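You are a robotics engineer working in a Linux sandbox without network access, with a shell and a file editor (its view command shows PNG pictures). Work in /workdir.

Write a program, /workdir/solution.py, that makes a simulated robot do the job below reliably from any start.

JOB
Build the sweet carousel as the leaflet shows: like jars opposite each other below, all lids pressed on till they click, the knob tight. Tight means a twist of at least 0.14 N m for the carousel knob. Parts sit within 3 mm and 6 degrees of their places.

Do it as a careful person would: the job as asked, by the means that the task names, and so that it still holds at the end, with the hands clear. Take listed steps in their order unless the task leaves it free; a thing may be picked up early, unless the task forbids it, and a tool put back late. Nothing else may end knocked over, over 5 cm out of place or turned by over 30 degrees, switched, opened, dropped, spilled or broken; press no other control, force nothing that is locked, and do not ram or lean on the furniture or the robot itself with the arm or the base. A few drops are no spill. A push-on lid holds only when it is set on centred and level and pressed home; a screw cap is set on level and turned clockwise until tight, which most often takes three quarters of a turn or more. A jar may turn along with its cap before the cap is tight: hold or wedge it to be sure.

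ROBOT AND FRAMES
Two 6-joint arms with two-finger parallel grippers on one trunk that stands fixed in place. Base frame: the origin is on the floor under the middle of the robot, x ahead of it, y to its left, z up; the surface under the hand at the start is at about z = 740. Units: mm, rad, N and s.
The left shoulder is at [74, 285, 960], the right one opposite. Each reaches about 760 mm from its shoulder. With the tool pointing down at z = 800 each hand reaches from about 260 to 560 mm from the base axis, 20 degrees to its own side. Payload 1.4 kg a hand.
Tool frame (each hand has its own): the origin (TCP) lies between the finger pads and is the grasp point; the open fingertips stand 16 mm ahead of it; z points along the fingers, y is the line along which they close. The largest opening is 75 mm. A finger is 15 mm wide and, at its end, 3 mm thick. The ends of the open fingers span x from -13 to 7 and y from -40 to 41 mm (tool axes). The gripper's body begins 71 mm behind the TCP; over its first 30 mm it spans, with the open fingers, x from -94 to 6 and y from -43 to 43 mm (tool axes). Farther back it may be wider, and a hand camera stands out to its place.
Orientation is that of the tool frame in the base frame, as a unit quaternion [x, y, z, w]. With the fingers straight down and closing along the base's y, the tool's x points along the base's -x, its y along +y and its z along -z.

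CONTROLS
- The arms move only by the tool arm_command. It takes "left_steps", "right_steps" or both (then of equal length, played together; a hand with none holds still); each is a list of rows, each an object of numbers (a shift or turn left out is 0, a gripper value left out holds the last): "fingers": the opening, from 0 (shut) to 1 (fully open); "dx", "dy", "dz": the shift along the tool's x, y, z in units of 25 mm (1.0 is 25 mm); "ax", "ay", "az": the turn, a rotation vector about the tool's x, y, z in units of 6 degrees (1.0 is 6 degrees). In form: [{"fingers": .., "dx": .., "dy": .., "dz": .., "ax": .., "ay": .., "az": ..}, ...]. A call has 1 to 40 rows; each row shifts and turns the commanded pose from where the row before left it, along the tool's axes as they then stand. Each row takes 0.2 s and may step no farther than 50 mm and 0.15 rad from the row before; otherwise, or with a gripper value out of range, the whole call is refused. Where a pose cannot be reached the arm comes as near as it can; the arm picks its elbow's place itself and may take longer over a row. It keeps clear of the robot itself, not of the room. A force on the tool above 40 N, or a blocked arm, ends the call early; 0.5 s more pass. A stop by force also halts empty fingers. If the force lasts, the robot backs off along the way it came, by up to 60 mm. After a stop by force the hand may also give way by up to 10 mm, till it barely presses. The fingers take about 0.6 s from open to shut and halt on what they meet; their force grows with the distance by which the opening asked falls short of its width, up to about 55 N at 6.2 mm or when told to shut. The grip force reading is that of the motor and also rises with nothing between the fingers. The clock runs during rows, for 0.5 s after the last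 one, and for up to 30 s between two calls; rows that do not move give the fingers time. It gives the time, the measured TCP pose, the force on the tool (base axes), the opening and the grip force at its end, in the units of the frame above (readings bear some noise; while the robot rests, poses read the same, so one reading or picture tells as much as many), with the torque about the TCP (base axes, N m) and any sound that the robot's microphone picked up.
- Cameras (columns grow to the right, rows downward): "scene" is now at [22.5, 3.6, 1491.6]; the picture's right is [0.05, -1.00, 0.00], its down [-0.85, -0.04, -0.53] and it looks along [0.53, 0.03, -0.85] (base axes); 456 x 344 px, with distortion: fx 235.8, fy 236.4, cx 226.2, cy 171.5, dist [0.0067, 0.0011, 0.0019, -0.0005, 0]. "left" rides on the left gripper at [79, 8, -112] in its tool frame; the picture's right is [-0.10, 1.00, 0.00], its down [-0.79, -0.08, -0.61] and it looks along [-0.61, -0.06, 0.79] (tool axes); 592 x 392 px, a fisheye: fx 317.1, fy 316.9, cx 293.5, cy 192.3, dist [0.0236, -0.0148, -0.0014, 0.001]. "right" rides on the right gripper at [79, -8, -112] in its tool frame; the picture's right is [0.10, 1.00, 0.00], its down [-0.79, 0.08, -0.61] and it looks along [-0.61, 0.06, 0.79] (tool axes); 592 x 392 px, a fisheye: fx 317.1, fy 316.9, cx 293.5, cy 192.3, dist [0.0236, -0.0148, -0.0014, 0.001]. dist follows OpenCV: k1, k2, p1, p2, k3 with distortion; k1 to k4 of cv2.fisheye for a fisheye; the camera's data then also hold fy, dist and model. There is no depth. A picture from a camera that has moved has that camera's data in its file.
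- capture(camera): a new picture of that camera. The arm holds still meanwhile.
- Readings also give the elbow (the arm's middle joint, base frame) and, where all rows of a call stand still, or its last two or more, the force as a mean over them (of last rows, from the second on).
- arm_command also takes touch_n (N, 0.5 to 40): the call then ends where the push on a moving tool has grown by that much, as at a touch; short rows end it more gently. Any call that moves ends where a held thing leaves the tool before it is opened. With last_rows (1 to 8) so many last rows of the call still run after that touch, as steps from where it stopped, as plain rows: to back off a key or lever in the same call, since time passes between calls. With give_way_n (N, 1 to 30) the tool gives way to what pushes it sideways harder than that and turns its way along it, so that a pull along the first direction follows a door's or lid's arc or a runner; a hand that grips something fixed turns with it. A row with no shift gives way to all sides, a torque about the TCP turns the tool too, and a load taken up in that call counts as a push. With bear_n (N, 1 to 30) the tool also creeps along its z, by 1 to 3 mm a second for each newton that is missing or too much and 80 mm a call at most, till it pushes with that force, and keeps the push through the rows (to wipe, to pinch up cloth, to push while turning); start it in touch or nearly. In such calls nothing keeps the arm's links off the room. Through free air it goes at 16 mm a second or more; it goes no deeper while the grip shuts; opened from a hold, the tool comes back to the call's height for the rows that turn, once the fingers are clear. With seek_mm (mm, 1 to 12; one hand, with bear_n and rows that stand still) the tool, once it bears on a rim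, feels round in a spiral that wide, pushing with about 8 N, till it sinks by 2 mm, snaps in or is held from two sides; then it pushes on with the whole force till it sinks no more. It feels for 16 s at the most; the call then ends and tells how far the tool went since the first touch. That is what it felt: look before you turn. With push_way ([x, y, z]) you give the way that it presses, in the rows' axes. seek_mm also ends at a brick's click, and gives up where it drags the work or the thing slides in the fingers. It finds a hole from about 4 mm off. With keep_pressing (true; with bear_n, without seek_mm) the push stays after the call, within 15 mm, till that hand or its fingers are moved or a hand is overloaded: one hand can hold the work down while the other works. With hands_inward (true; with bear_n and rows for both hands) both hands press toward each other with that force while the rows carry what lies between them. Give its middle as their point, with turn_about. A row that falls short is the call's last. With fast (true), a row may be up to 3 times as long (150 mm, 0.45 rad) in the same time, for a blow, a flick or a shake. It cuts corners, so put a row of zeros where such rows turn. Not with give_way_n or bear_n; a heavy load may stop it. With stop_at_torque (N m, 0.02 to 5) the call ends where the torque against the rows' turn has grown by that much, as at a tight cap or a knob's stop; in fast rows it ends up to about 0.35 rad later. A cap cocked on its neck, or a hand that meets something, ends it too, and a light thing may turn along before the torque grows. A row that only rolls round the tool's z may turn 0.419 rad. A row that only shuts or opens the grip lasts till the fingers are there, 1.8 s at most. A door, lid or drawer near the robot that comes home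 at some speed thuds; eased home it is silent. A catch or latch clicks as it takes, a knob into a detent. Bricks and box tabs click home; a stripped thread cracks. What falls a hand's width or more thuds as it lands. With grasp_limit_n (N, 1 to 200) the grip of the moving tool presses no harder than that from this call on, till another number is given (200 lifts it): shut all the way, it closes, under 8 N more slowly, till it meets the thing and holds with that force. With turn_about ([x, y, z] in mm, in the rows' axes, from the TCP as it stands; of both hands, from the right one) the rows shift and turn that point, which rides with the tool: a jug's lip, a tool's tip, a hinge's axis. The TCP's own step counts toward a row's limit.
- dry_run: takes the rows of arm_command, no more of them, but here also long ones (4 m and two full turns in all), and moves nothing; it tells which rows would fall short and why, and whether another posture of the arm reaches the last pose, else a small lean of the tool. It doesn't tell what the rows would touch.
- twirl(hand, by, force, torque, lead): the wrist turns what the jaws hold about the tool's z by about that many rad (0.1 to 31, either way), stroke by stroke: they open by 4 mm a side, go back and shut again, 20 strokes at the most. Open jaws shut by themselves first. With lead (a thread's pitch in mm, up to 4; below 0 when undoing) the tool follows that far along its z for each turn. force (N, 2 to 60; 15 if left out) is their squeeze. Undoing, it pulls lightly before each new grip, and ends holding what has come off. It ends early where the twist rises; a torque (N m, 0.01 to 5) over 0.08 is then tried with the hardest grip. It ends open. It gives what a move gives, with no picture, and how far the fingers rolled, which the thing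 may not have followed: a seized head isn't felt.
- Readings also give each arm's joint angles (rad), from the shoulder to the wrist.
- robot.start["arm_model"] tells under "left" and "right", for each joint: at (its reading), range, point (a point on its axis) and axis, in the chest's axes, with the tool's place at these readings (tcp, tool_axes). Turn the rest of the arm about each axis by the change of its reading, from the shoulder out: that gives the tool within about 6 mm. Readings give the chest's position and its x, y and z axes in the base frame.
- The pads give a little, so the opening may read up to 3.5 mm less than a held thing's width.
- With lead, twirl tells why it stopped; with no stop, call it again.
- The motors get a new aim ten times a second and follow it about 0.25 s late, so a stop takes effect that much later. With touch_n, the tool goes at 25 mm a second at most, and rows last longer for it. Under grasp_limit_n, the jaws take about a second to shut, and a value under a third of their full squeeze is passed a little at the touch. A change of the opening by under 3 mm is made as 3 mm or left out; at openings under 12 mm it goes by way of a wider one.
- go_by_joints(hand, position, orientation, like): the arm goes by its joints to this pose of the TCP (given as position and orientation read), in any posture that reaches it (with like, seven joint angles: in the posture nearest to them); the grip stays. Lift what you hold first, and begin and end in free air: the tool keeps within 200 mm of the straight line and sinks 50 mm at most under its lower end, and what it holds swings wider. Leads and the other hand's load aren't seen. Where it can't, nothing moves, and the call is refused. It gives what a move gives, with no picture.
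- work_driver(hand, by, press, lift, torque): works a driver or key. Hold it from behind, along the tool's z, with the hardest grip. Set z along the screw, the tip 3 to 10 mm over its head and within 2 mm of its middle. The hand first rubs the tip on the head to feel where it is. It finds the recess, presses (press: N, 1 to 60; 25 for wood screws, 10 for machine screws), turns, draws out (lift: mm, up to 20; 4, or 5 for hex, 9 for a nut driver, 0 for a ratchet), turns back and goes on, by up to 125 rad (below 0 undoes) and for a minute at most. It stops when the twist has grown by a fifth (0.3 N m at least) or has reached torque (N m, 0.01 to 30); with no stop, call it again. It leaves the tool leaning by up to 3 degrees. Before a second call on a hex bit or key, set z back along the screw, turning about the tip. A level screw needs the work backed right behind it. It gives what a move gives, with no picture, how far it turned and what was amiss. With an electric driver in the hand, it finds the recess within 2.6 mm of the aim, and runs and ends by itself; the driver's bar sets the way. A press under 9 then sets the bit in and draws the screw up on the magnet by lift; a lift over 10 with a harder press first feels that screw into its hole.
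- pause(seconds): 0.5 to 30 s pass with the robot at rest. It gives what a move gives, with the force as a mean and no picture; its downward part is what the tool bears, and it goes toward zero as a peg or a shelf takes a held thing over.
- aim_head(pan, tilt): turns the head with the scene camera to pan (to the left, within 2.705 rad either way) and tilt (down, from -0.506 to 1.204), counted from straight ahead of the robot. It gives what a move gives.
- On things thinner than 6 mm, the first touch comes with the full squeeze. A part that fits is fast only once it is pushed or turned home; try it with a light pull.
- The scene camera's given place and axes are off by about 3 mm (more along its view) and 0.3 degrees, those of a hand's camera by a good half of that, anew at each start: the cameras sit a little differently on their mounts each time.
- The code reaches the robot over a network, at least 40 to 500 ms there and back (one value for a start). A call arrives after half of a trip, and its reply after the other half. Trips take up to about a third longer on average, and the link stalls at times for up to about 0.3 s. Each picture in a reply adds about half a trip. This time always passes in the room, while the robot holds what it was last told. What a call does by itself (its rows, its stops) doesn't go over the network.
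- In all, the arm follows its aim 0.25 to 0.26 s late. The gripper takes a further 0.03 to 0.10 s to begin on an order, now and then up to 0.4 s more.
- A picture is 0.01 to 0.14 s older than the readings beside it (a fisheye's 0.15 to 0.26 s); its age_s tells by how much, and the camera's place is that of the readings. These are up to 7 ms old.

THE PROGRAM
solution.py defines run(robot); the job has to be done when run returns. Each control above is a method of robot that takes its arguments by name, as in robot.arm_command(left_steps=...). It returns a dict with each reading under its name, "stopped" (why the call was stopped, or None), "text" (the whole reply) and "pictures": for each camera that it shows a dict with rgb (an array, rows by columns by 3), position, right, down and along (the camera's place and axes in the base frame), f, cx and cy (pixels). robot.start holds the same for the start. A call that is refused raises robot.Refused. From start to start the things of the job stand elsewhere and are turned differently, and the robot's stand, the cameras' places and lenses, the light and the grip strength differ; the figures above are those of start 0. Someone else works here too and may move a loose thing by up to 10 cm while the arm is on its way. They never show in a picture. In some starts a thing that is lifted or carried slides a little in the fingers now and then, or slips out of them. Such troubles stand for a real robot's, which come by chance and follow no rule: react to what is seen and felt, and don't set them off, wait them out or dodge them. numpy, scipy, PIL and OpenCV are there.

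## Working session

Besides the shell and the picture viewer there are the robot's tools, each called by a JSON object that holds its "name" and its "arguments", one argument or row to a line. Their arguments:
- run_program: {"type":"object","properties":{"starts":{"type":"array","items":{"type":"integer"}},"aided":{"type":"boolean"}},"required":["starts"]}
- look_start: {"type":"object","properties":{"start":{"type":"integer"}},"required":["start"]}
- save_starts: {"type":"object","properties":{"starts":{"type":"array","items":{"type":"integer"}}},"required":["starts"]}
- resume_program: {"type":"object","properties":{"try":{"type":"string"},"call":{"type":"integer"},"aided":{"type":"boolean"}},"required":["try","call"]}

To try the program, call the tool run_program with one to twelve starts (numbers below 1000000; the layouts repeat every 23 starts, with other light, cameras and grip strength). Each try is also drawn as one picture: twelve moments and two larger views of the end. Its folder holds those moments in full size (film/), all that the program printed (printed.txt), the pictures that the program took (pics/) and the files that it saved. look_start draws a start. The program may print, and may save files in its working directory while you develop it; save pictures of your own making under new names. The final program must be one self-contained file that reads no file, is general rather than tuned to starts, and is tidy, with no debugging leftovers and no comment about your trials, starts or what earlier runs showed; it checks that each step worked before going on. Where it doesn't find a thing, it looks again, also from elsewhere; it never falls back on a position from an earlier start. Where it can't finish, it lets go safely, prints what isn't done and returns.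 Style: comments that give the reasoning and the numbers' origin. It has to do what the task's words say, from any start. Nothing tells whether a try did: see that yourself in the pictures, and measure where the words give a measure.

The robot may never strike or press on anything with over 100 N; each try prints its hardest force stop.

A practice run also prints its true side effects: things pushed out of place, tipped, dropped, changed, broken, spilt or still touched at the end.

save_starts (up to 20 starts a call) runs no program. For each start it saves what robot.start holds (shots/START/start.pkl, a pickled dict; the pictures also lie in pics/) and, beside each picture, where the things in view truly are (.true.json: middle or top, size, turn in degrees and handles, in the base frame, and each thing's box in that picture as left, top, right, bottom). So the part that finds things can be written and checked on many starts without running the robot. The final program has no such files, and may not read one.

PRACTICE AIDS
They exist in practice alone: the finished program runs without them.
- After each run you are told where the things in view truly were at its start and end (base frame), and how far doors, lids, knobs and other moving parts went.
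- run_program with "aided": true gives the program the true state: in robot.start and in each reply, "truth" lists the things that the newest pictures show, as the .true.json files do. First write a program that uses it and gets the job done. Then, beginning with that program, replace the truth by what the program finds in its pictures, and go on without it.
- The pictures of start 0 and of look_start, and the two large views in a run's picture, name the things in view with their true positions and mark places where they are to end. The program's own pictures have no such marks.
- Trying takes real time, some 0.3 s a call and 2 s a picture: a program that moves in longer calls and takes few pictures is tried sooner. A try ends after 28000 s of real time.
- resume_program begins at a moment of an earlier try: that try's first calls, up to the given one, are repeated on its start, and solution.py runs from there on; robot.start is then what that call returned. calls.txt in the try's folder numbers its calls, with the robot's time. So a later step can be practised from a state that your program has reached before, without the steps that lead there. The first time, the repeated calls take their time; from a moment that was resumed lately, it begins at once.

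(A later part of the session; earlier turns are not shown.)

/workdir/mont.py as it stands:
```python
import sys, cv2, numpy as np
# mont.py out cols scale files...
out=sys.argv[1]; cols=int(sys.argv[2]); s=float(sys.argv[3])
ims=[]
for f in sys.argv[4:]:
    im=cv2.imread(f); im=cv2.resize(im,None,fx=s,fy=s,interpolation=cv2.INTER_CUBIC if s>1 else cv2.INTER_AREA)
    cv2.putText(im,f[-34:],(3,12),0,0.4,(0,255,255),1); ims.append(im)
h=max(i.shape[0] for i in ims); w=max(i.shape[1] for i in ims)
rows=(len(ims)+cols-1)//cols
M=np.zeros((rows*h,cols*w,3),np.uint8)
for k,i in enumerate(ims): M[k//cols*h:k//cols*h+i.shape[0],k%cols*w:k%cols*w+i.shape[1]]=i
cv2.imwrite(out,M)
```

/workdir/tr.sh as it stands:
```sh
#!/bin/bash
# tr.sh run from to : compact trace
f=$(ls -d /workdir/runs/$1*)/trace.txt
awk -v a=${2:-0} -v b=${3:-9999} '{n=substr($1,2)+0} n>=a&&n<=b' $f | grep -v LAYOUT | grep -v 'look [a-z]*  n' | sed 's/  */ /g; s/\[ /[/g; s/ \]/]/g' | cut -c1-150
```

```bash
cd /workdir && cat src/b_parts.py
```

```text
# ---------------------------------------------------------------- the parts of the kit
# Sizes were measured in close pictures. A part's own frame has its origin in the middle of its underside.

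# An edge is a circle (or the pair of side lines of a cylinder) across which a mix of the colour channels falls.
MIXES = dict(light=(1 / 3, 1 / 3, 1 / 3), dark=(-1 / 3, -1 / 3, -1 / 3), red=(1, -1, 0), shade=(1, 0, 0),
             yellow=(.5, .5, -1), green=(-.5, 1, -.5), purple=(0, -1, 1), blue=(-1, 0, 1), brass=(.2, .6, -1.1),
             either=(0, 0, 0))
Edge = namedtuple("Edge", "form mix radius z z_top middle", defaults=(0.0, (0.0, 0.0)))


class Kind(NamedTuple):
    count: int
    solids: list            # cylinders (radius, bottom, top), from the bottom up
    edges: list             # the first three serve to find it
    grip: tuple             # the radius where it is taken, and the fingertips' usual and greatest height
    patch: tuple            # radius and height of a spot that shows its colour
    tint: tuple             # that spot's hues (degrees), least saturation and brightness range, against the table top
    weight: float
    pockets: tuple = ()     # their places on a tier
    toppled: tuple = ()     # the tilt at which it comes to lie if it falls over, give or take (degrees)
    glass: tuple = ()       # a jar's faint edges

    @property
    def radius(self):
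        return self.solids[0][0]

    @property
    def height(self):
        return self.solids[-1][2]


def tier(radius, hub_top, pockets, circle, pocket_radius, grip_height, weight):
    places = [circle * ray(2 * np.pi * i / pockets)[:2] for i in range(pockets)]
    edges = [Edge("top", "red", radius, 10), Edge("bottom", "red", radius, 0), Edge("hole", "shade", 5.1, hub_top)]
    edges += [Edge("hole", "shade", pocket_radius, 9.4, middle=place) for place in places]
    return Kind(1, [(radius, 0, 10), (13, 10, hub_top)], edges, (13, grip_height, hub_top - 12), (30, 10),
                (335, 375, .4, .6, 3), weight, places)


def jar(count, mix, hues, radius, height, label, weight):
    edges = [Edge("low", mix, radius, label[0]), Edge("high", mix, radius, label[1]),
             Edge("sides", mix, radius, *label)]
    glass = [Edge("bottom", "either", radius - 1, 0), Edge("sides", "either", radius - 8, height - 10, height),
             Edge("top", "either", radius - 8, height)]
    return Kind(count, [(radius, 0, height - 11), (radius - 6, height - 11, height)], edges,
                (radius, .45 * height, height - 22), (radius, np.mean(label)), (*hues, .2, .5, 3.5), weight,
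                toppled=(90, 1), glass=glass)


def disc(mix, radius, height):
    return [Edge("top", mix, radius, height), Edge("bottom", mix, radius, 0), Edge("sides", mix, radius, 0, height)]


# In the order of the leaflet.
KINDS = {
    "foot": Kind(1, [(75, 0, 10), (13, 10, 35), (5, 35, 221)],
                 [Edge("top", "dark", 73.95, 8.4), Edge("bottom", "dark", 73.95, 0),
                  Edge("sides", "either", 5, 120, 205), Edge("sides", "either", 4, 207, 221)],
                 None, (50, 10), (0, 360, 0, .2, .95), 0),
    "washer": Kind(1, [(16, 0, 8)],
                   disc("light", 15.9, 8) + [Edge("crease", "light", 16.1, 8), Edge("hole", "light", 5.4, 8)],
                   (16, 1.5, 3), (11, 8), (0, 360, 0, 1.5, 9), 0.1),
    "large tier": tier(97.6, 30, 4, 64.0, 28.2, 13, 2.6),
    "grape jar": jar(2, "purple", (240, 290), 27, 69, (21.7, 40.7), 1.15),
    "lemon jar": jar(2, "yellow", (42, 75), 27, 69, (21.7, 40.7), 1.15),
    "white lid": Kind(4, [(22, 0, 15)],
                      [Edge("top", "light", 21.35, 15), Edge("crease", "light", 21.9, 13.8),
                       Edge("bottom", "light", 22, 0), Edge("sides", "light", 22, 0, 14)],
                      (22, 3, 10), (0, 15), (0, 360, 0, 1.5, 9), 0.1),
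    "sleeve": Kind(1, [(11, 0, 75)],
                   [Edge("rim", "light", 11, 75), Edge("hole", "light", 5.3, 75),
                    Edge("sides", "either", 11, 0, 75), Edge("bottom", "either", 11, 0)],
                   (11, 45, 60), (8, 75), (0, 360, 0, .9, 9), 0.5, toppled=(90, 1)),
    "small tier": tier(81.8, 60, 3, 53.1, 24.2, 30, 2.0),
    "knob": Kind(1, [(8.3, 0, 17), (13.5, 17, 32)],
                 [Edge("dome", "brass", 13.3, 28.7, 33.3), Edge("sides", "brass", 13.7, 17.5, 28),
                  Edge("bottom", "brass", 8.5, 0), Edge("sides", "brass", 8.7, 0, 14)],
                 (13.5, 15, 24), (5, 28), (25, 60, .4, .4, 4), 0.5, toppled=(80, 7)),
    "mint jar": jar(3, "green", (115, 170), 23, 57, (17.4, 32.7), 0.7),
    "blue lid": Kind(3, [(19, 0, 14.5)], disc("blue", 18.6, 14.4), (19, 3, 10), (0, 14.4), (205, 238, .35, .8, 5), 0.1),
}
# The knob is top-heavy, so after a tumble it may stand on its head. It is then taken for a part of another shape.
UPTURNED = {
    "knob": KINDS["knob"]._replace(
        solids=[(13.5, 0, 15), (8.3, 15, 32)], grip=(13.5, 3, 8), patch=(13.3, 8),
        edges=[Edge("top", "brass", 8.6, 32), Edge("bottom", "brass", 13.5, 2.5),
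               Edge("sides", "brass", 13.7, 2.5, 13.5), Edge("top", "brass", 13.9, 14.3),
               Edge("sides", "brass", 8.7, 23, 32), Edge("hole", "light", 4.4, 32)]),
}

Outline = namedtuple("Outline", "points along outward mix length edge")


def outline(edges, eye):
    """Points on these edges of a part that show from the place eye, all in the part's own frame."""
    pieces = []
    for index, edge in enumerate(edges):
        if edge.form == "sides":
            n = max(2, int((edge.z_top - edge.z) / 5))
            graze = np.arccos(min(1, edge.radius / (np.hypot(eye[0], eye[1]) + 1e-9)))
            out = np.repeat(ray(bearing(eye) + np.array([graze, -graze])), n, 0)
            points = edge.radius * out + np.outer(np.tile(np.linspace(edge.z, edge.z_top, n + 2)[1:-1], 2), UP)
            along, shows, length = 0 * out + UP, np.full(2 * n, graze > 1), (edge.z_top - edge.z) / (n + 1)
        else:
            n = int(np.clip(1.6 * edge.radius, 14, 90))
            out = ray(2 * np.pi * (np.arange(n) + .5) / n)
            points = edge.radius * out + [*edge.middle, edge.z]
            along, length = np.cross(UP, out), 2 * np.pi * edge.radius / n
            view = unit(eye - points)
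            side, face = (view * out).sum(1), view[:, 2]
            if edge.form == "dome":
                # The silhouette of a flattened half ball climbs its far side until the surface faces across the view.
                rise = np.arctan2(-side * (edge.z_top - edge.z), face * edge.radius)[:, None]
                points = edge.radius * np.cos(rise) * out + (edge.z + (edge.z_top - edge.z) * np.sin(rise)) * UP
            # A rim is a silhouette where just one of the two surfaces that meet in it faces the camera.
            shows, out = {"top": ((side * face < 0) & (abs(side) > .05), out + UP),
                          "bottom": ((side * face > 0) & (abs(side) > .12), out - UP),
                          "dome": ((side < -.1) & (face > .05), out + UP),
                          "crease": ((side > .2) & (face > .15), out),
                          "rim": (face > .25, out),
                          "hole": (face > .25, -out),
                          "low": (side > .2, 0 * out - UP),
                          "high": (side > .2, 0 * out + UP)}[edge.form]
        k = shows.sum()
        pieces.append((points[shows], along[shows], out[shows], np.tile(np.float32(MIXES[edge.mix]), (k, 1)),
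                       np.full(k, length), np.full(k, index)))
    return Outline(*map(np.concatenate, zip(*pieces)))


def moved(line, T):
    R = T[:3, :3]
    return line._replace(points=apply(T, line.points), along=line.along @ R.T, outward=line.outward @ R.T)


def tipped(kind, angle):
    """The pose of a part that touches the table, tipped toward x by this angle, in a frame under its coloured part."""
    depth = max(radius * abs(np.sin(angle)) - z * np.cos(angle) for radius, *ends in kind.solids for z in ends)
    return frame([-min(kind.patch[1], .75 * kind.height) * np.sin(angle), 0, depth], turn(1, angle))


def end_for_end(kind, T):
    """The pose of a lying part after half a turn on the table about its coloured part."""
    stance = tipped(kind, tilt(T))
    return T @ invert(stance) @ frame(R=turn(2, np.pi)) @ stance


# ---------------------------------------------------------------- what is believed, and how firmly

class Belief:
    """An error-state Kalman filter. Each owner holds its own best values and takes corrections through correct()."""

    def __init__(self):
        self.cov = np.zeros((0, 0))
        self.owners = []

    def add(self, owner, spread):
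        n, k = len(self.cov), len(spread)
        self.cov = np.pad(self.cov, (0, k))
        self.owners.append(owner)
        owner.states = slice(n, n + k)
        self.loosen(owner, spread)

    def loosen(self, owner, spread):
        self.cov[owner.states, owner.states] += np.diag(np.square(spread))

    def replace(self, states, mapping):
        """The errors of these states become the given linear mapping of all errors."""
        self.cov[states] = mapping @ self.cov
        self.cov[:, states] = self.cov @ mapping.T

    def learn(self, mapping, information, pull):
        """Takes in a measurement of mapping @ errors; pull is its information times the measured value."""
        spread = self.cov @ mapping.T
        gain = spread @ np.linalg.inv(np.eye(len(pull)) + information @ mapping @ spread)
        self.cov -= gain @ information @ spread.T
        self.cov = (self.cov + self.cov.T) / 2
        change = gain @ pull
        for owner in self.owners:
            owner.correct(change[owner.states])


class Node:
    """A frame that hangs on a parent (None: on the base frame), with six errors along and about its own axes."""

    def __init__(self, belief, parent, local, spread):
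        self.belief, self.parent, self.local = belief, parent, local
        belief.add(self, spread)

    def pose(self):
        return self.parent.pose() @ self.local if self.parent else self.local

    def place(self):
        return self.pose()[:3, 3]

    def motion(self):
        """How each error moves this frame, as a motion about the base origin."""
        J = self.parent.motion() if self.parent else np.zeros((6, len(self.belief.cov)))
        J[:, self.states] += adjoint(self.pose())
        return J

    def motion_against(self, other):
        """How each error moves this frame against another one, in this frame's axes."""
        return adjoint(invert(self.pose())) @ (self.motion() - (other.motion() if other else 0))

    def correct(self, change):
        self.local = self.local @ nudge(change)

    def hang(self, parent, pose, kept, spread):
        """Hangs the frame on a new parent at this pose. kept (6x6) says which of its errors remain."""
        mapping = kept @ self.motion_against(parent)
        self.parent, self.local = parent, invert(parent.pose()) @ pose if parent else pose
        self.belief.replace(self.states, mapping)
        self.belief.loosen(self, spread)

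    def reset(self, parent, local, spread):
        """Hangs the frame on a parent anew and forgets what was known of it."""
        self.hang(parent, parent.pose() @ local if parent else local, np.zeros((6, 6)), spread)


def play(across, up=0.0, tipped=0.0, spun=0.0):
    """The spread of a part's six errors, from mm and degrees."""
    return np.array([across, across, up, tipped * DEG, tipped * DEG, spun * DEG])


class Seat(namedtuple("Seat", "host spot catches play tip aside", defaults=(0.0, 0.0))):
    """A place for a part. spot: where its underside ends, in the frame of the host (None: on the table).
    catches: the heights above that at which it can catch on its way down. play: how loosely it sits there.
    tip: how far the part is still tipped away from the wrist when it is let go. aside: the heading wished for the
    hand, counted from the arm's own plane."""

    def place(self):
        return apply(self.host.pose(), self.spot) if self.host else np.array(self.spot)

    def tier(self):
        """The tier that the seat turns with, if any."""
        return self.host and next((part for part in self.host.chain() if part.kind.pockets), None)


class Part(Node):
    def __init__(self, belief, name):
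        super().__init__(belief, None, np.eye(4), np.zeros(6))
        self.name, self.kind = name, KINDS[name]
        self.sighting = None    # how it matched the newest picture; None if it was hidden there
        self.credit = 0         # recent pictures that showed it on the table, less those that did not
        self.origin = None      # its find (kind, camera, pose), till a second picture has shown it
        self.lost = False       # clearly missing from where it was believed to be
        self.way_round = 0.0    # for a lying part, the evidence that its top is at the end where it is believed to be
        self.seat = None        # where it was last let go
        self.fitted = False     # seen to sit properly in its seat on the carousel
        self.clicked = False    # a lid that was heard to click on its jar
        self.fast = False       # a lid that is pressed home, or the knob when it is tight
        self.attempts = []      # the arm and the lean of each attempt to bring it somewhere
        self.moves = 0          # attempts to stand it elsewhere on the table
        self.failures = 0       # attempts to make it fast that did not work

    def chain(self):
        """This part and those that bear it, from the top down."""
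        return [self] + (self.parent.chain() if isinstance(self.parent, Part) else [])

    def middle(self):
        return apply(self.pose(), [0, 0, self.kind.height / 2])

    def lies(self):
        return self.parent is None and tilt(self.local) > 45 * DEG

    def fallen(self):
        return not self.lost and (self.lies() or self.kind is UPTURNED.get(self.name))

    def table_play(self, across):
        """The spread of its errors after a shift on the table. The x axis of a lying part points down."""
        return np.array([0, 1, 1, DEG, 0, 0]) * across if self.lies() else play(across)

    def grudge(self, arm, lean):
        """A cost for taking it as before, so that an attempt that did not work is varied."""
        return sum(.4 + .4 * (lean == earlier) for taker, earlier in self.attempts if taker is arm)

    def settle(self, slack=0):
        """Expects the part in its seat again, as loosely as it sits there and by this slack more."""
        host, pose = self.seat.host, self.pose()
        spin = turn(2, bearing((invert(host.pose()) @ pose if host else pose)[:3, 0]))
        spot = self.seat.spot if host else [*pose[:2, 3], TABLE]
        self.reset(host, frame(spot, spin), self.seat.play + slack)

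    def spin_unknown(self):
        last = self.states.stop - 1
        return len(self.kind.pockets) > 0 and self.belief.cov[last, last] > (6 * DEG) ** 2

    def spin_by(self, angle, doubt):
        """The part has turned about its axis by this angle, give or take so many degrees."""
        kept = np.diag([1, 1, 1, 1, 1, 0]) @ adjoint(frame(R=turn(2, -angle)))
        self.hang(self.parent, self.pose() @ frame(R=turn(2, angle)), kept, play(0, spun=doubt))

    @contextmanager
    def turned(self, angle):
        """Imagines the part, and all that it carries, turned by this angle for a moment."""
        local = self.local
        self.local = local @ frame(R=turn(2, angle))
        try:
            yield
        finally:
            self.local = local
```

```bash
cd /workdir && cat src/e_world.py; ls runs/050_start72 | grep -E "o1[0-2]"; grep -n "ss0" runs/050_start72/trace.txt | head -40 | cut -c1-200
```

```text
# ---------------------------------------------------------------- the table, its parts and the cameras

# Parts that can't be mistaken come first, so that they rule out look-alikes: a lid for a washer, a label for the knob.
SEARCH_ORDER = ("large tier", "small tier", "foot", "blue lid", "grape jar", "lemon jar", "mint jar", "white lid",
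                "washer", "knob", "sleeve")


class World:
    def __init__(self, robot):
        self.robot, self.belief = robot, Belief()
        self.arms = {hand: Arm(robot, self.belief, hand) for hand in SIDE}
        self.head = Node(self.belief, None, camera_frame(robot.start["pictures"]["scene"]), np.zeros(6))
        self.scene = Node(self.belief, self.head, np.eye(4), play(3, 5, .3, .3))
        self.parts = []
        self.area = np.zeros((1, 3))        # the sides of the parts' first hull, under which there surely is table
        self.ghosts = []                    # finds (kind, camera, pose) that another view did not bear out
        self.upset = False                  # whether anything has happened that may have toppled a part
        self.easels = []                    # their poses
        self.easel_planes = []              # for each of their bodies, the planes that bound it
        eye = self.head.pose()
        # The head starts out turned to the work.
        self.middle = eye[:3, 3] + eye[:3, 2] * (TABLE - eye[2, 3]) / eye[2, 2]

    def named(self, name):
        return [part for part in self.parts if part.name == name]

    def add(self, name):
        self.parts.append(Part(self.belief, name))
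        return self.parts[-1]

    def shoot(self, camera):
        picture = self.robot.capture(camera=camera)["pictures"][camera]
        if camera == "scene":
            self.head.local = camera_frame(picture)
            return Shot(picture, self.scene)
        arm = self.arms[camera]
        # A picture is older than the place that comes with it, so it is of use only if the arm has stopped rocking.
        for _ in range(3):
            if np.linalg.norm(rotvec((invert(arm.read_pose @ arm.mount) @ camera_frame(picture))[:3, :3])) > .3 * DEG:
                arm.read(self.robot.pause(seconds=.5))
                picture = self.robot.capture(camera=camera)["pictures"][camera]
        # The picture's data give the tool's axes to more digits than the readings do.
        tool_axes = (camera_frame(picture) @ invert(arm.mount))[:3, :3]
        arm.set_joints(inverse(camera, frame(arm.read_pose[:3, 3], tool_axes)))
        shot = Shot(picture, arm.camera)
        finger = np.array([(7, 0, 16), (7, 3, 16), (-9, 0, 16), (7, 23, -55), (7, 23, -70), (7, 0, -70), (-68, 0, -62)])
        shapes = [(1, (finger + [0, arm.opening / 2, 0]) * [1, side, 1]) for side in (1, -1)]
        shapes += [(2, [(7, y, z) for y in (-55, 0, 55) for z in (-60, -130)] + [(-68, y, -60) for y in (-40, 40)])]
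        for mark, corners in shapes:
            hull = cv2.convexHull(shot.pixels(apply(invert(arm.camera.local), corners)).astype(np.int32))
            cv2.fillConvexPoly(shot.blocked, hull, mark)
        shot.blocked = cv2.dilate(shot.blocked, np.ones((11, 11), np.uint8))
        return shot

    def loose(self, part):
        """Whether it stands on the table with nothing on it, or only a lid that has clicked."""
        return part.parent is None and not any(other.parent is part and not other.clicked for other in self.parts)

    def on_table(self):
        return [part for part in self.parts if self.loose(part) and not part.lost]

    def seen(self, part):
        return part.sighting is not None and part.sighting.share > 0

    def missed(self, part):
        """Whether the newest picture should have shown the part, but did not."""
        return part.sighting is not None and part.sighting.share == 0

    def lose(self, part):
        """The part isn't where it was believed to be; it will be looked for on the table."""
        for other in self.parts:
            if other.parent is part and not other.clicked:
                self.lose(other)
        part.reset(None, frame([*part.place()[:2], TABLE]), play(10))
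        self.ghosts += [part.origin] if part.origin else []
        part.lost, part.fitted, part.seat, part.origin = True, False, None, None

    def outside(self, places):
        """About how far these places lie outside the area in which the parts were first found."""
        return (places[:, :2] @ self.area[:, :2].T + self.area[:, 2]).max(1)

    def note_easels(self, shot):
        self.easels = find_easels(shot, self.middle)
        self.easel_planes = [ConvexHull(apply(T, body)).equations for T in self.easels for body in EASEL_BODIES]

    def easel_room(self, blobs):
        """How far each blob is from the easels. Their place is known only to 6 mm, so an overlap of up to that much
        counts as a tight squeeze, and does not bar a narrow gap."""
        room = np.full(len(blobs), 1e3)
        for planes in self.easel_planes:
            extent = blobs[:, 3:] @ [np.hypot(planes[:, 0], planes[:, 1]), abs(planes[:, 2]), np.ones(len(planes))]
            room = np.minimum(room, (blobs[:, :3] @ planes[:, :3].T + planes[:, 3] - extent).max(1))
        return room + np.interp(room, (-6, 5), (8, 0))

    def behind_easels(self, eye, places):
        """Which of these places are hidden by an easel, so that all that shows there is a drawing on the leaflet."""
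        behind = np.zeros(len(places), bool)
        for corners in (apply(T, EASEL) for T in self.easels):
            planes = ConvexHull(np.vstack([corners, eye + 9 * (corners - eye)])).equations
            behind |= ((places + 10 * UP) @ planes[:, :3].T + planes[:, 3]).max(1) < -4
        return behind

    def arms_in(self, shot):
        """Balls for the arms that may hide things in this picture."""
        return np.vstack([np.vstack(arm.balls(arm.pose(), arm.opening)) + [0, 0, 0, 4]
                          for arm in self.arms.values() if arm.camera is not shot.camera])

    def outlines(self, shot, parts, edges=None):
        """The unhidden outline of each of these parts, or of other edges of theirs."""
        eye = shot.camera.pose()[:3, 3]
        poses = {part: part.pose() for part in self.parts if not part.lost}
        balls, lines = self.arms_in(shot), {}
        for part in parts:
            T = poses[part]
            line = outline(edges or part.kind.edges, apply(invert(T), eye))
            if part.parent:
                # Off the table, a white part may show against the still whiter leaflet.
                line.mix[(line.mix > 0).all(1)] = 0
            # Others are grown by a millimetre, as an edge right beside theirs is spoilt; the part itself is shrunk.
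            near = [(other, pose, -1.5 if other is part else 1) for other, pose in poses.items()
                    if np.linalg.norm(np.cross(pose[:3, 3] - eye, unit(T[:3, 3] - eye))) < 330]
            clear = ~hidden(eye, apply(T, line.points), near, balls)
            lines[part] = Outline(*(column[clear] for column in line))
        return lines

    def look(self, camera):
        """Takes a picture and lets every part that shows in it correct the belief."""
        shot = self.shoot(camera)
        tipping = shot.camera.motion()[3:5]
        if np.trace(tipping @ self.belief.cov @ tipping.T) > DEG ** 2:
            # While the camera's own pose is vague, one wrong edge would mislead. A first pass trusts each part little.
            shot.accuracy = 12 * MODEL_ACCURACY
            self.match_all(shot)
            shot.accuracy = MODEL_ACCURACY
        self.match_all(shot)
        for part in self.on_table():
            # A miss counts where at least 30 px of outline should have shown.
            doubted = self.missed(part) and part.sighting.length > 30 and shot.overlooks(part.place())
            part.credit = min(3, part.credit + self.seen(part) - doubted)
            part.origin = part.origin if part.credit < 2 else None
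            if doubted and part.credit <= 0:
                self.lose(part)
        for a, b in itertools.combinations(self.on_table(), 2):
            # Two parts can't be in one spot, so one of them has been matched to the other's edges.
            if not a.lost and not b.lost and apart(a.middle(), b.middle()) < max(a.kind.radius, b.kind.radius):
                self.lose(min(a, b, key=lambda part: (part.credit, self.seen(part) and part.sighting.share)))
        self.search(shot)
        for part in self.parts:
            if part.lies() and len(part.kind.solids) > 1 and self.seen(part) and camera != "scene":
                self.tell_ends(shot, part)
        return shot

    def tell_ends(self, shot, part):
        """A lying part fits nearly as well end for end: of a jar, only the faint glass tells where the neck is."""
        ways = [part.local, end_for_end(part.kind, part.local)]
        for i, sign in enumerate((1, -1)):
            part.local = ways[i]
            doubt = np.diag(first_doubt(part.kind, ways[i]) ** 2)
            seen = fit_outline(shot, ways[i], self.outlines(shot, [part])[part], doubt)
            ways[i] = part.local = ways[i] @ nudge(seen.step) if seen and i else ways[i]
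            line = self.outlines(shot, [part], part.kind.glass)[part]
            uv, normal, length, _ = shot.trace(ways[i], line)
            shows = shot.shows(uv)
            if shows.any():
                part.way_round += sign * length[shows] @ shot.edge_strength(uv[shows], normal[shows], line.mix[shows])
        part.local = ways[0]
        if part.way_round < 0:
            part.reset(None, ways[1], first_doubt(part.kind, ways[1]) / 2)
            part.way_round *= -1

    def match_all(self, shot):
        for part in self.parts:
            part.sighting = None
        to_camera = invert(shot.camera.pose())
        ahead = [part for part in self.parts if not part.lost and apply(to_camera, part.place())[2] > -60]
        # What a tier carries can't be looked for till it is known how the tier is turned.
        for tier in [part for part in ahead if part.spin_unknown()]:
            self.match_anew(shot, tier)
        lines = self.outlines(shot, [part for part in ahead if part.sighting is None
                                     and not any(host.spin_unknown() for host in part.chain())])

        def clearness(part):
            uv, _, length, _ = shot.trace(part.pose(), lines[part])
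            return (length * shot.shows(uv) * lines[part].mix.any(1)).sum() / (1 + len(part.kind.pockets))

        # The clearest go first: each match narrows the search for the next.
        for part in sorted((part for part in lines if len(lines[part].points) >= 10), key=clearness, reverse=True):
            self.match(shot, part, lines[part])

    def doubts(self, part):
        """Ever wider covariances for how a part may have moved unnoticed."""
        if isinstance(part.parent, Arm):
            # A held part can shift and swivel between the pads, but only within their plane.
            modes = adjoint(invert(part.local) @ frame([0, 0, 8]))[:, [0, 2, 4]] * [2.5, 2.5, 4 * DEG]
            return [size * modes @ modes.T for size in (0, 1, 9)]
        return [np.diag(part.table_play(across) ** 2) for across in ((0, 7) if self.loose(part) else (0,))]

    def match(self, shot, part, line):
        mapping = part.motion_against(shot.camera)
        doubts = self.doubts(part)
        for i, doubt in enumerate(doubts):
            seen = fit_outline(shot, part.pose(), line, mapping @ self.belief.cov @ mapping.T + doubt,
                               held=part.parent is shot.camera.parent)
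            if seen is None:
                return
            # A part that has moved must match better to be believed. The surprise is a chi-square of few degrees.
            if seen.share > (.62 if i or part.lies() else .45) and seen.surprise < (25 if i + 1 == len(doubts) else 14):
                self.belief.cov[part.states, part.states] += doubt
                self.belief.learn(mapping, seen.information, seen.pull)
                part.sighting = seen
                return
            part.sighting = seen._replace(share=0)

    def match_anew(self, shot, part):
        """Matches a part of which it isn't known how it is turned: a tier first by its rim alone."""
        line = self.outlines(shot, [part])[part]
        if part.kind.pockets:
            self.match(shot, part, Outline(*(column[line.edge < 3] for column in line)))
            if self.missed(part) or not self.find_spin(shot, part):
                return
            line = self.outlines(shot, [part])[part]
        self.match(shot, part, line)

    def find_spin(self, shot, tier):
        """Fits a tier's pockets and what stands in them at turns 12 degrees apart, to half a pocket's spacing either
        way. True if one turn suits clearly better than the others."""
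        mapping = tier.motion_against(shot.camera)
        family = [part for part in self.parts if tier in part.chain()]
        half, tries = np.pi / len(tier.kind.pockets), []
        for angle in np.linspace(-half, half, int(half / (6 * DEG)) + 1):
            cov = mapping @ self.belief.cov @ mapping.T
            cov[5], cov[:, 5] = 0, 0
            cov[5, 5] = (2.5 * DEG) ** 2
            with tier.turned(angle):
                pieces = []
                for part, line in self.outlines(shot, family).items():
                    line = moved(line, invert(tier.pose()) @ part.pose())
                    pieces.append([column[(line.edge > 2) | (part is not tier)] for column in line])
                seen = fit_outline(shot, tier.pose(), Outline(*map(np.concatenate, zip(*pieces))), cov)
            # Short outlines match by chance, so 30 px are counted against each.
            tries.append((seen.share * seen.length / (seen.length + 30), angle + seen.step[5]) if seen else (0, angle))
        share, angle = max(tries)
        clear = share > np.median([share for share, _ in tries]) + .15
        if clear:
            tier.spin_by(angle, 2)
        return clear

    def jostle(self, part, spun=4):
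        """After a touch, this part and those that bear it may sit anywhere within their play."""
        *seated, base = part.chain()
        for part in seated:
            part.settle(play(0, spun=spun * bool(part.kind.pockets)))
        self.belief.loosen(base, play(.5))

    def centred(self, part, seat):
        """A held part has gone into its seat, so it stands within a millimetre of the seat's middle."""
        self.belief.loosen(part, play(2))
        self.belief.learn(part.motion_against(seat.host)[:2], np.eye(2), apply(invert(part.pose()), seat.place())[:2])

    def table_colour(self, shot, middle):
        """The median colour of the table top around a place; the parts cover too little of it to matter."""
        uv = shot.project(grid(middle, 180, 12))
        uv = uv[shot.shows(uv)]
        if len(uv) > 30:
            colour = np.median(shot.sample(shot.image, uv), 0)
            # White can be no brighter than 255, and must still stand out from a table in glare.
            return colour * min(1, 140 / colour.max())

    def search(self, shot):
        """Looks in this picture for parts that were never found, or that are not where they were."""
        for name in SEARCH_ORDER:
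            strays = [part for part in self.named(name) if self.loose(part) and (part.lost or self.missed(part))]
            unknown = KINDS[name].count - len(self.named(name))
            if not strays and not unknown:
                continue
            # Someone else moves a thing by 100 mm at the most; a lost one may be anywhere among the others.
            anywhere = unknown or any(part.lost for part in strays)
            middle = self.middle if anywhere else np.r_[np.mean([part.place()[:2] for part in strays], 0), TABLE]
            places = grid(middle, 750 if anywhere else 125 + max(apart(part.place(), middle) for part in strays), 3)
            reach = np.min([apart(places, shoulder(hand)) for hand in SIDE], 0)
            likely = (reach < 800) & (reach > 120) & (self.outside(places) < (999 if unknown else 130))
            likely &= shot.overlooks(places) & ~self.behind_easels(shot.camera.place(), places)
            colour = self.table_colour(shot, middle)
            if colour is None or not likely.any():
                continue
            found = self.discover(shot, KINDS[name], places[likely], colour, strays)
            # What falls over comes to rest within a few hands' widths.
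            likely &= np.any([apart(places, part.place()) < 280 for part in strays], 0)
            if self.upset and KINDS[name].toppled and likely.any():
                found += self.discover(shot, KINDS[name], places[likely], colour, strays, toppled=True)
            if self.upset and name in UPTURNED and likely.any():
                found += self.discover(shot, UPTURNED[name], places[likely], colour, strays)
            taken = []
            for _, kind, T in sorted(found, key=lambda entry: -entry[0]):
                place = T[:3, 3]
                if any(apart(place, at) < 45 and abs(T[2, 2] - up) > .5 for at, up in taken) or any(
                        kind is other and camera is shot.camera and abs(T - pose)[:3, 2:].dot([20, 1]).max() < 15
                        for other, camera, pose in self.ghosts):
                    continue
                nearest = min(strays, key=lambda part: apart(part.place(), place), default=None)
                if nearest and (apart(nearest.place(), place) < 125 or not unknown and nearest.lost):
                    strays.remove(nearest)
                elif unknown:
                    nearest, unknown = self.add(name), unknown - 1
                else:
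                    continue
                taken.append((place, T[2, 2]))
                nearest.reset(None, T, 2 * first_doubt(kind, T))
                nearest.kind, nearest.origin = kind, (kind, shot.camera, T)
                nearest.lost, nearest.credit, nearest.way_round = False, 1, 0.0
                self.match_anew(shot, nearest)

    def discover(self, shot, kind, places, colour, strays, toppled=False):
        """Poses in which the picture shows a part of this kind that no known part accounts for: (score, kind, pose)."""
        eye, balls = shot.camera.place(), self.arms_in(shot)
        known = [(part, part.pose(), 1) for part in self.parts if not part.lost and part not in strays]
        found = []
        for score, place, T in candidates(shot, kind, places, colour, toppled):
            patch = apply(T, [kind.patch[0] * (not toppled), 0, kind.patch[1]])
            if hidden(eye, eye + (1 if toppled else 2) * (patch - eye)[None], known, balls)[0] or any(
                    pose[2, 3] < TABLE + 20 and apart(pose[:3, 3], place) < part.kind.radius + kind.radius - 6
                    for part, pose, _ in known):
                continue
            # A thing on the table has table around it, which a lamp's glare makes up to 2.6 times as bright.
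            uv = shot.project(place + (kind.radius + 16 + 20 * toppled) * ray(np.arange(24) * 15 * DEG))
            ring = shot.sample(shot.image, uv) / colour
            around, plain = (tinted(ring, (0, 360, 0, .5, most)).mean() for most in (2.6, 1.6))
            line = outline(kind.edges, apply(invert(T), eye))
            used = (toppled | (line.edge < 3)) & ~hidden(eye, apply(T, line.points), known, balls)
            doubt = first_doubt(kind, T) * [1, 1, 1, 1, 1, 0] + (not toppled) * play(0, .5)
            seen = fit_outline(shot, T, Outline(*(column[used] for column in line)), np.diag(doubt ** 2))
            if seen and seen.share > .6 and around > .4:
                # A lying part has more ways to fit by chance, which is counted against it.
                found.append((score + seen.share + (around + plain) / 4 - .1 * toppled, kind,
                              T @ nudge(seen.step * (toppled | (np.arange(6) < 2)))))
        return found


def first_doubt(kind, T):
    """How far off a part may be from the pose in which the search has come upon it."""
    if tilt(T) > 45 * DEG:
        return np.array([kind.toppled[1] / 10, 3, 3, 6 * DEG, kind.toppled[1] / 2 * DEG, 0])
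    return play(3, spun=20 * bool(kind.pockets))
o101.jpg
o111.jpg
o114.jpg
o116.jpg
o122.jpg
o124.jpg
3:[8 27s]   look left ff0:0.7/9 kk0:0.9/0*999 ss0:0.7/0*999 n 14
5:[13 45s] lose ss0[ 633 -197  740]
6:[13 45s]   look right ss0:0.0/0! n 12
11:[22 73s]   look left wl2:0.9/9 ss0:0.9/0*276 n 13
29:[45 124s]   look left ss0:0.0/4 n 11
56:[82 206s]   look right lj0:1.0/0 ss0:0.6/0 n 6
68:[99 242s]   look right gj1:1.0/0 ss0:0.9/2*11 n 6
76:[111 258s] hand_on ss0[677  88 740] left 60 left 38 ()
77:[111 258s] bring left ss0[677  88 740] 60 seat[426 474 740]
78:[114 277s]   look left ff0:0.5/0 ss0:0.7/1*7 n 6
79:[116 279s]   look left ss0:0.6/0 n 3
82:[120 287s] hand_on ss0[669  88 740] left 56 left 38 ()
83:[120 287s] bring left ss0[669  88 740] 56 seat[426 474 740]
84:[122 291s]   look left ff0:0.0/0 ss0:0.0/5 n 4
85:[122 291s] lose ss0[669  88 740]
88:[124 302s]   look left ss0:0.8/0*95 n 8
95:[131 317s]   look scene ss0:0.7/1*7 n 18
96:[131 317s] stand_up ss0[638   2 751]
98:[131 317s] stand_up ss0[638   2 751]
100:[131 317s] stand_up ss0[638   2 751]
116:[132 325s] lose ss0[638   2 751]
117:[133 325s]   look scene mj2:0.7/0*35 kk0:1.0/0*25 ss0:1.0/0*102 n 19
123:[142 358s] stand_up ss0[675  99 751]
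125:[142 358s] stand_up ss0[675  99 751]
127:[142 358s] stand_up ss0[675  99 751]
```

```bash
cd /workdir && python mont.py v/a.png 2 1 runs/050_start72/o114.jpg runs/050_start72/o116.jpg runs/050_start72/o122.jpg runs/050_start72/o124.jpg && ./tr.sh 050_start72 0 100 | grep -E "ss0|sleeve" | cut -c1-200
```

```text
[8 27s] look left ff0:0.7/9 kk0:0.9/0*999 ss0:0.7/0*999 n 14
[13 45s] lose ss0[633 -197 740]
[13 45s] look right ss0:0.0/0! n 12
[22 73s] look left wl2:0.9/9 ss0:0.9/0*276 n 13
[45 124s] look left ss0:0.0/4 n 11
[82 206s] look right lj0:1.0/0 ss0:0.6/0 n 6
[99 242s] look right gj1:1.0/0 ss0:0.9/2*11 n 6
```

View /workdir/v/a.png

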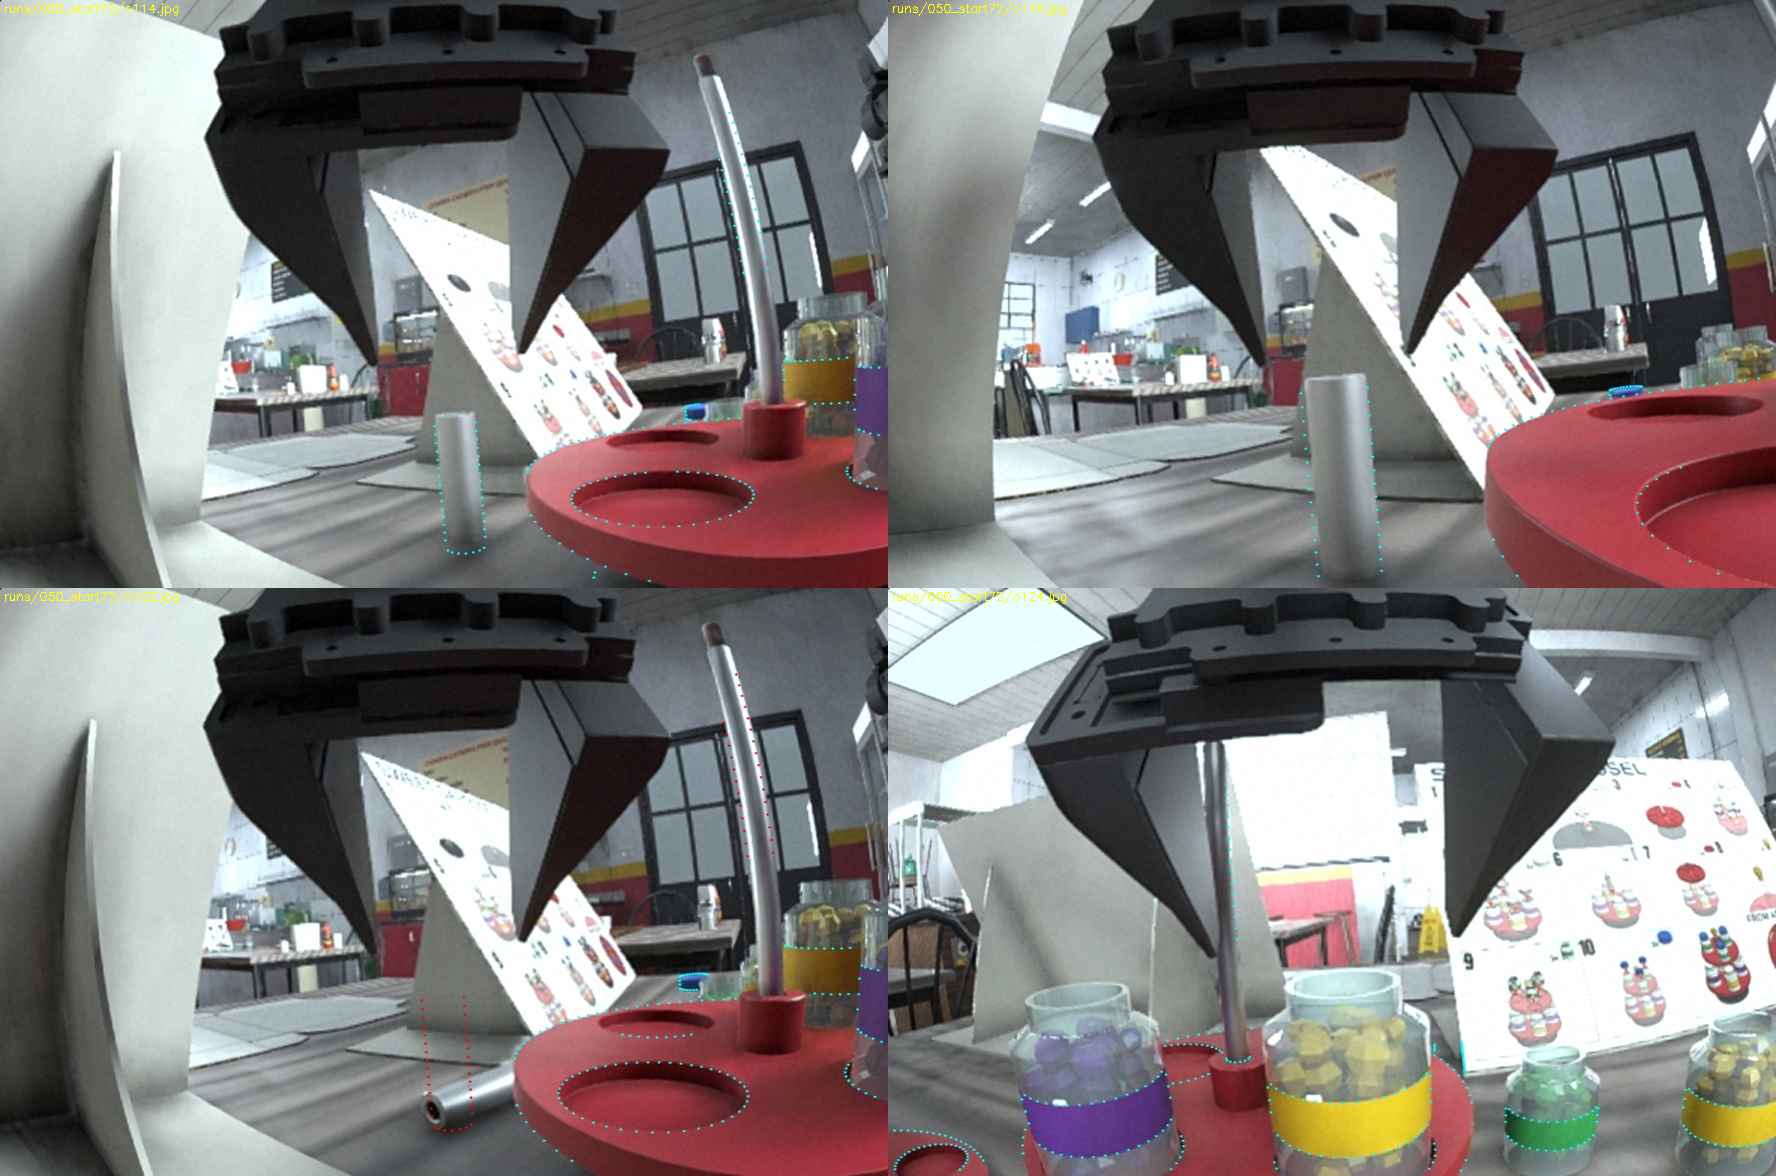

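```bash
cd /workdir && cat dev/replay.py; cat dev/same.py; cat dev/ck.py; cat build.sh; sed -n 1,200p dev/t8.py
```

```text
# usage: exec after setting RUN; gives Rep (a robot that feeds the logged replies) and the harness
import glob,os,pickle
os.makedirs('/tmp/rep',exist_ok=True); os.chdir('/tmp/rep')
exec(compile(''.join(open(f).read() for f in sorted(glob.glob('/workdir/src/*.py'))+['/workdir/dev/tap.py','/workdir/dev/xp.py']),'sol','exec'))
class End(Exception): pass
class Rep:
    class Refused(Exception): pass
    def __init__(s,run,upto=10**9): s.L=pickle.load(open(glob.glob(f'/workdir/runs/{run}*/log.pkl')[0],'rb')); s.start=s.L[0][2]; s.i=0; s.upto=upto
    def __getattr__(s,name):
        def f(**k):
            s.i+=1
            if s.i>=len(s.L) or s.i>s.upto or s.L[s.i][0]!=name: raise End((s.i,name))
            return s.L[s.i][2]
        return f
# replays runs and compares the commands with the logged ones
import sys
exec(open('/workdir/dev/replay.py').read())
World.look=_look
class Cmp(Rep):
    worst=0
    def __getattr__(s,name):
        g=Rep.__getattr__(s,name)
        def f(**k):
            r=g(**k); old=s.L[s.i][1]
            for h in ('left_steps','right_steps'):
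                if h in k:
                    if h not in old or len(old[h])!=len(k[h]): raise End(('rows',s.i))
                    s.worst=max(s.worst,max(abs(a[x]-b[x]) for a,b in zip(k[h],old[h]) for x in a))
            return r
        return f
for run in sys.argv[1:]:
    rep=Cmp(run); TAP=Tap(rep)
    try: whole(TAP)
    except End as e: builtins.print('diverged',e)
    builtins.print(run,rep.i,len(rep.L)-1,'worst',rep.worst)
import pickle,glob,sys
exec(''.join(open(f).read() for f in sorted(glob.glob('/workdir/src/*.py'))))
np.set_printoptions(suppress=True,precision=1,linewidth=200)
class Upk(pickle.Unpickler):
    def persistent_load(s,i): return None if i=='tap' else KINDS[i[5:]] if i.startswith('kind:') else UPTURNED[i[5:]] if i.startswith('kinx:') else globals()[i]
def ck(run,k): return Upk(open(f'/workdir/runs/{run}/ck_{k}.pkl','rb')).load()[1]
def why(pl,T,op,spared):
    out=[]
    for nm,B in zip(('fing','rest'),pl.blobs_at(T,op)):
        keep=[i for i,o in enumerate(pl.owners) if nm=='rest' or not any(o is s for s in spared)]
        G=gaps(B,pl.blobs[keep]); i,j=np.unravel_index(G.argmin(),G.shape); o=pl.owners[keep[j]]
        out.append('%s[%d] %s %.0f easel %.0f'%(nm,i,getattr(o,'name',o),G.min(),pl.easel_room(B).min()))
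    return ' | '.join(out)
#!/bin/bash
# build.sh [tail]: joins the modules; with a tail, the development harness is added
cd /workdir; cat src/*.py > solution.py
if [ -n "$1" ]; then cat dev/tap.py dev/xp.py dev/$1.py >> solution.py; fi
python -m py_compile solution.py && wc -l solution.py
def main(robot): whole(robot)
```

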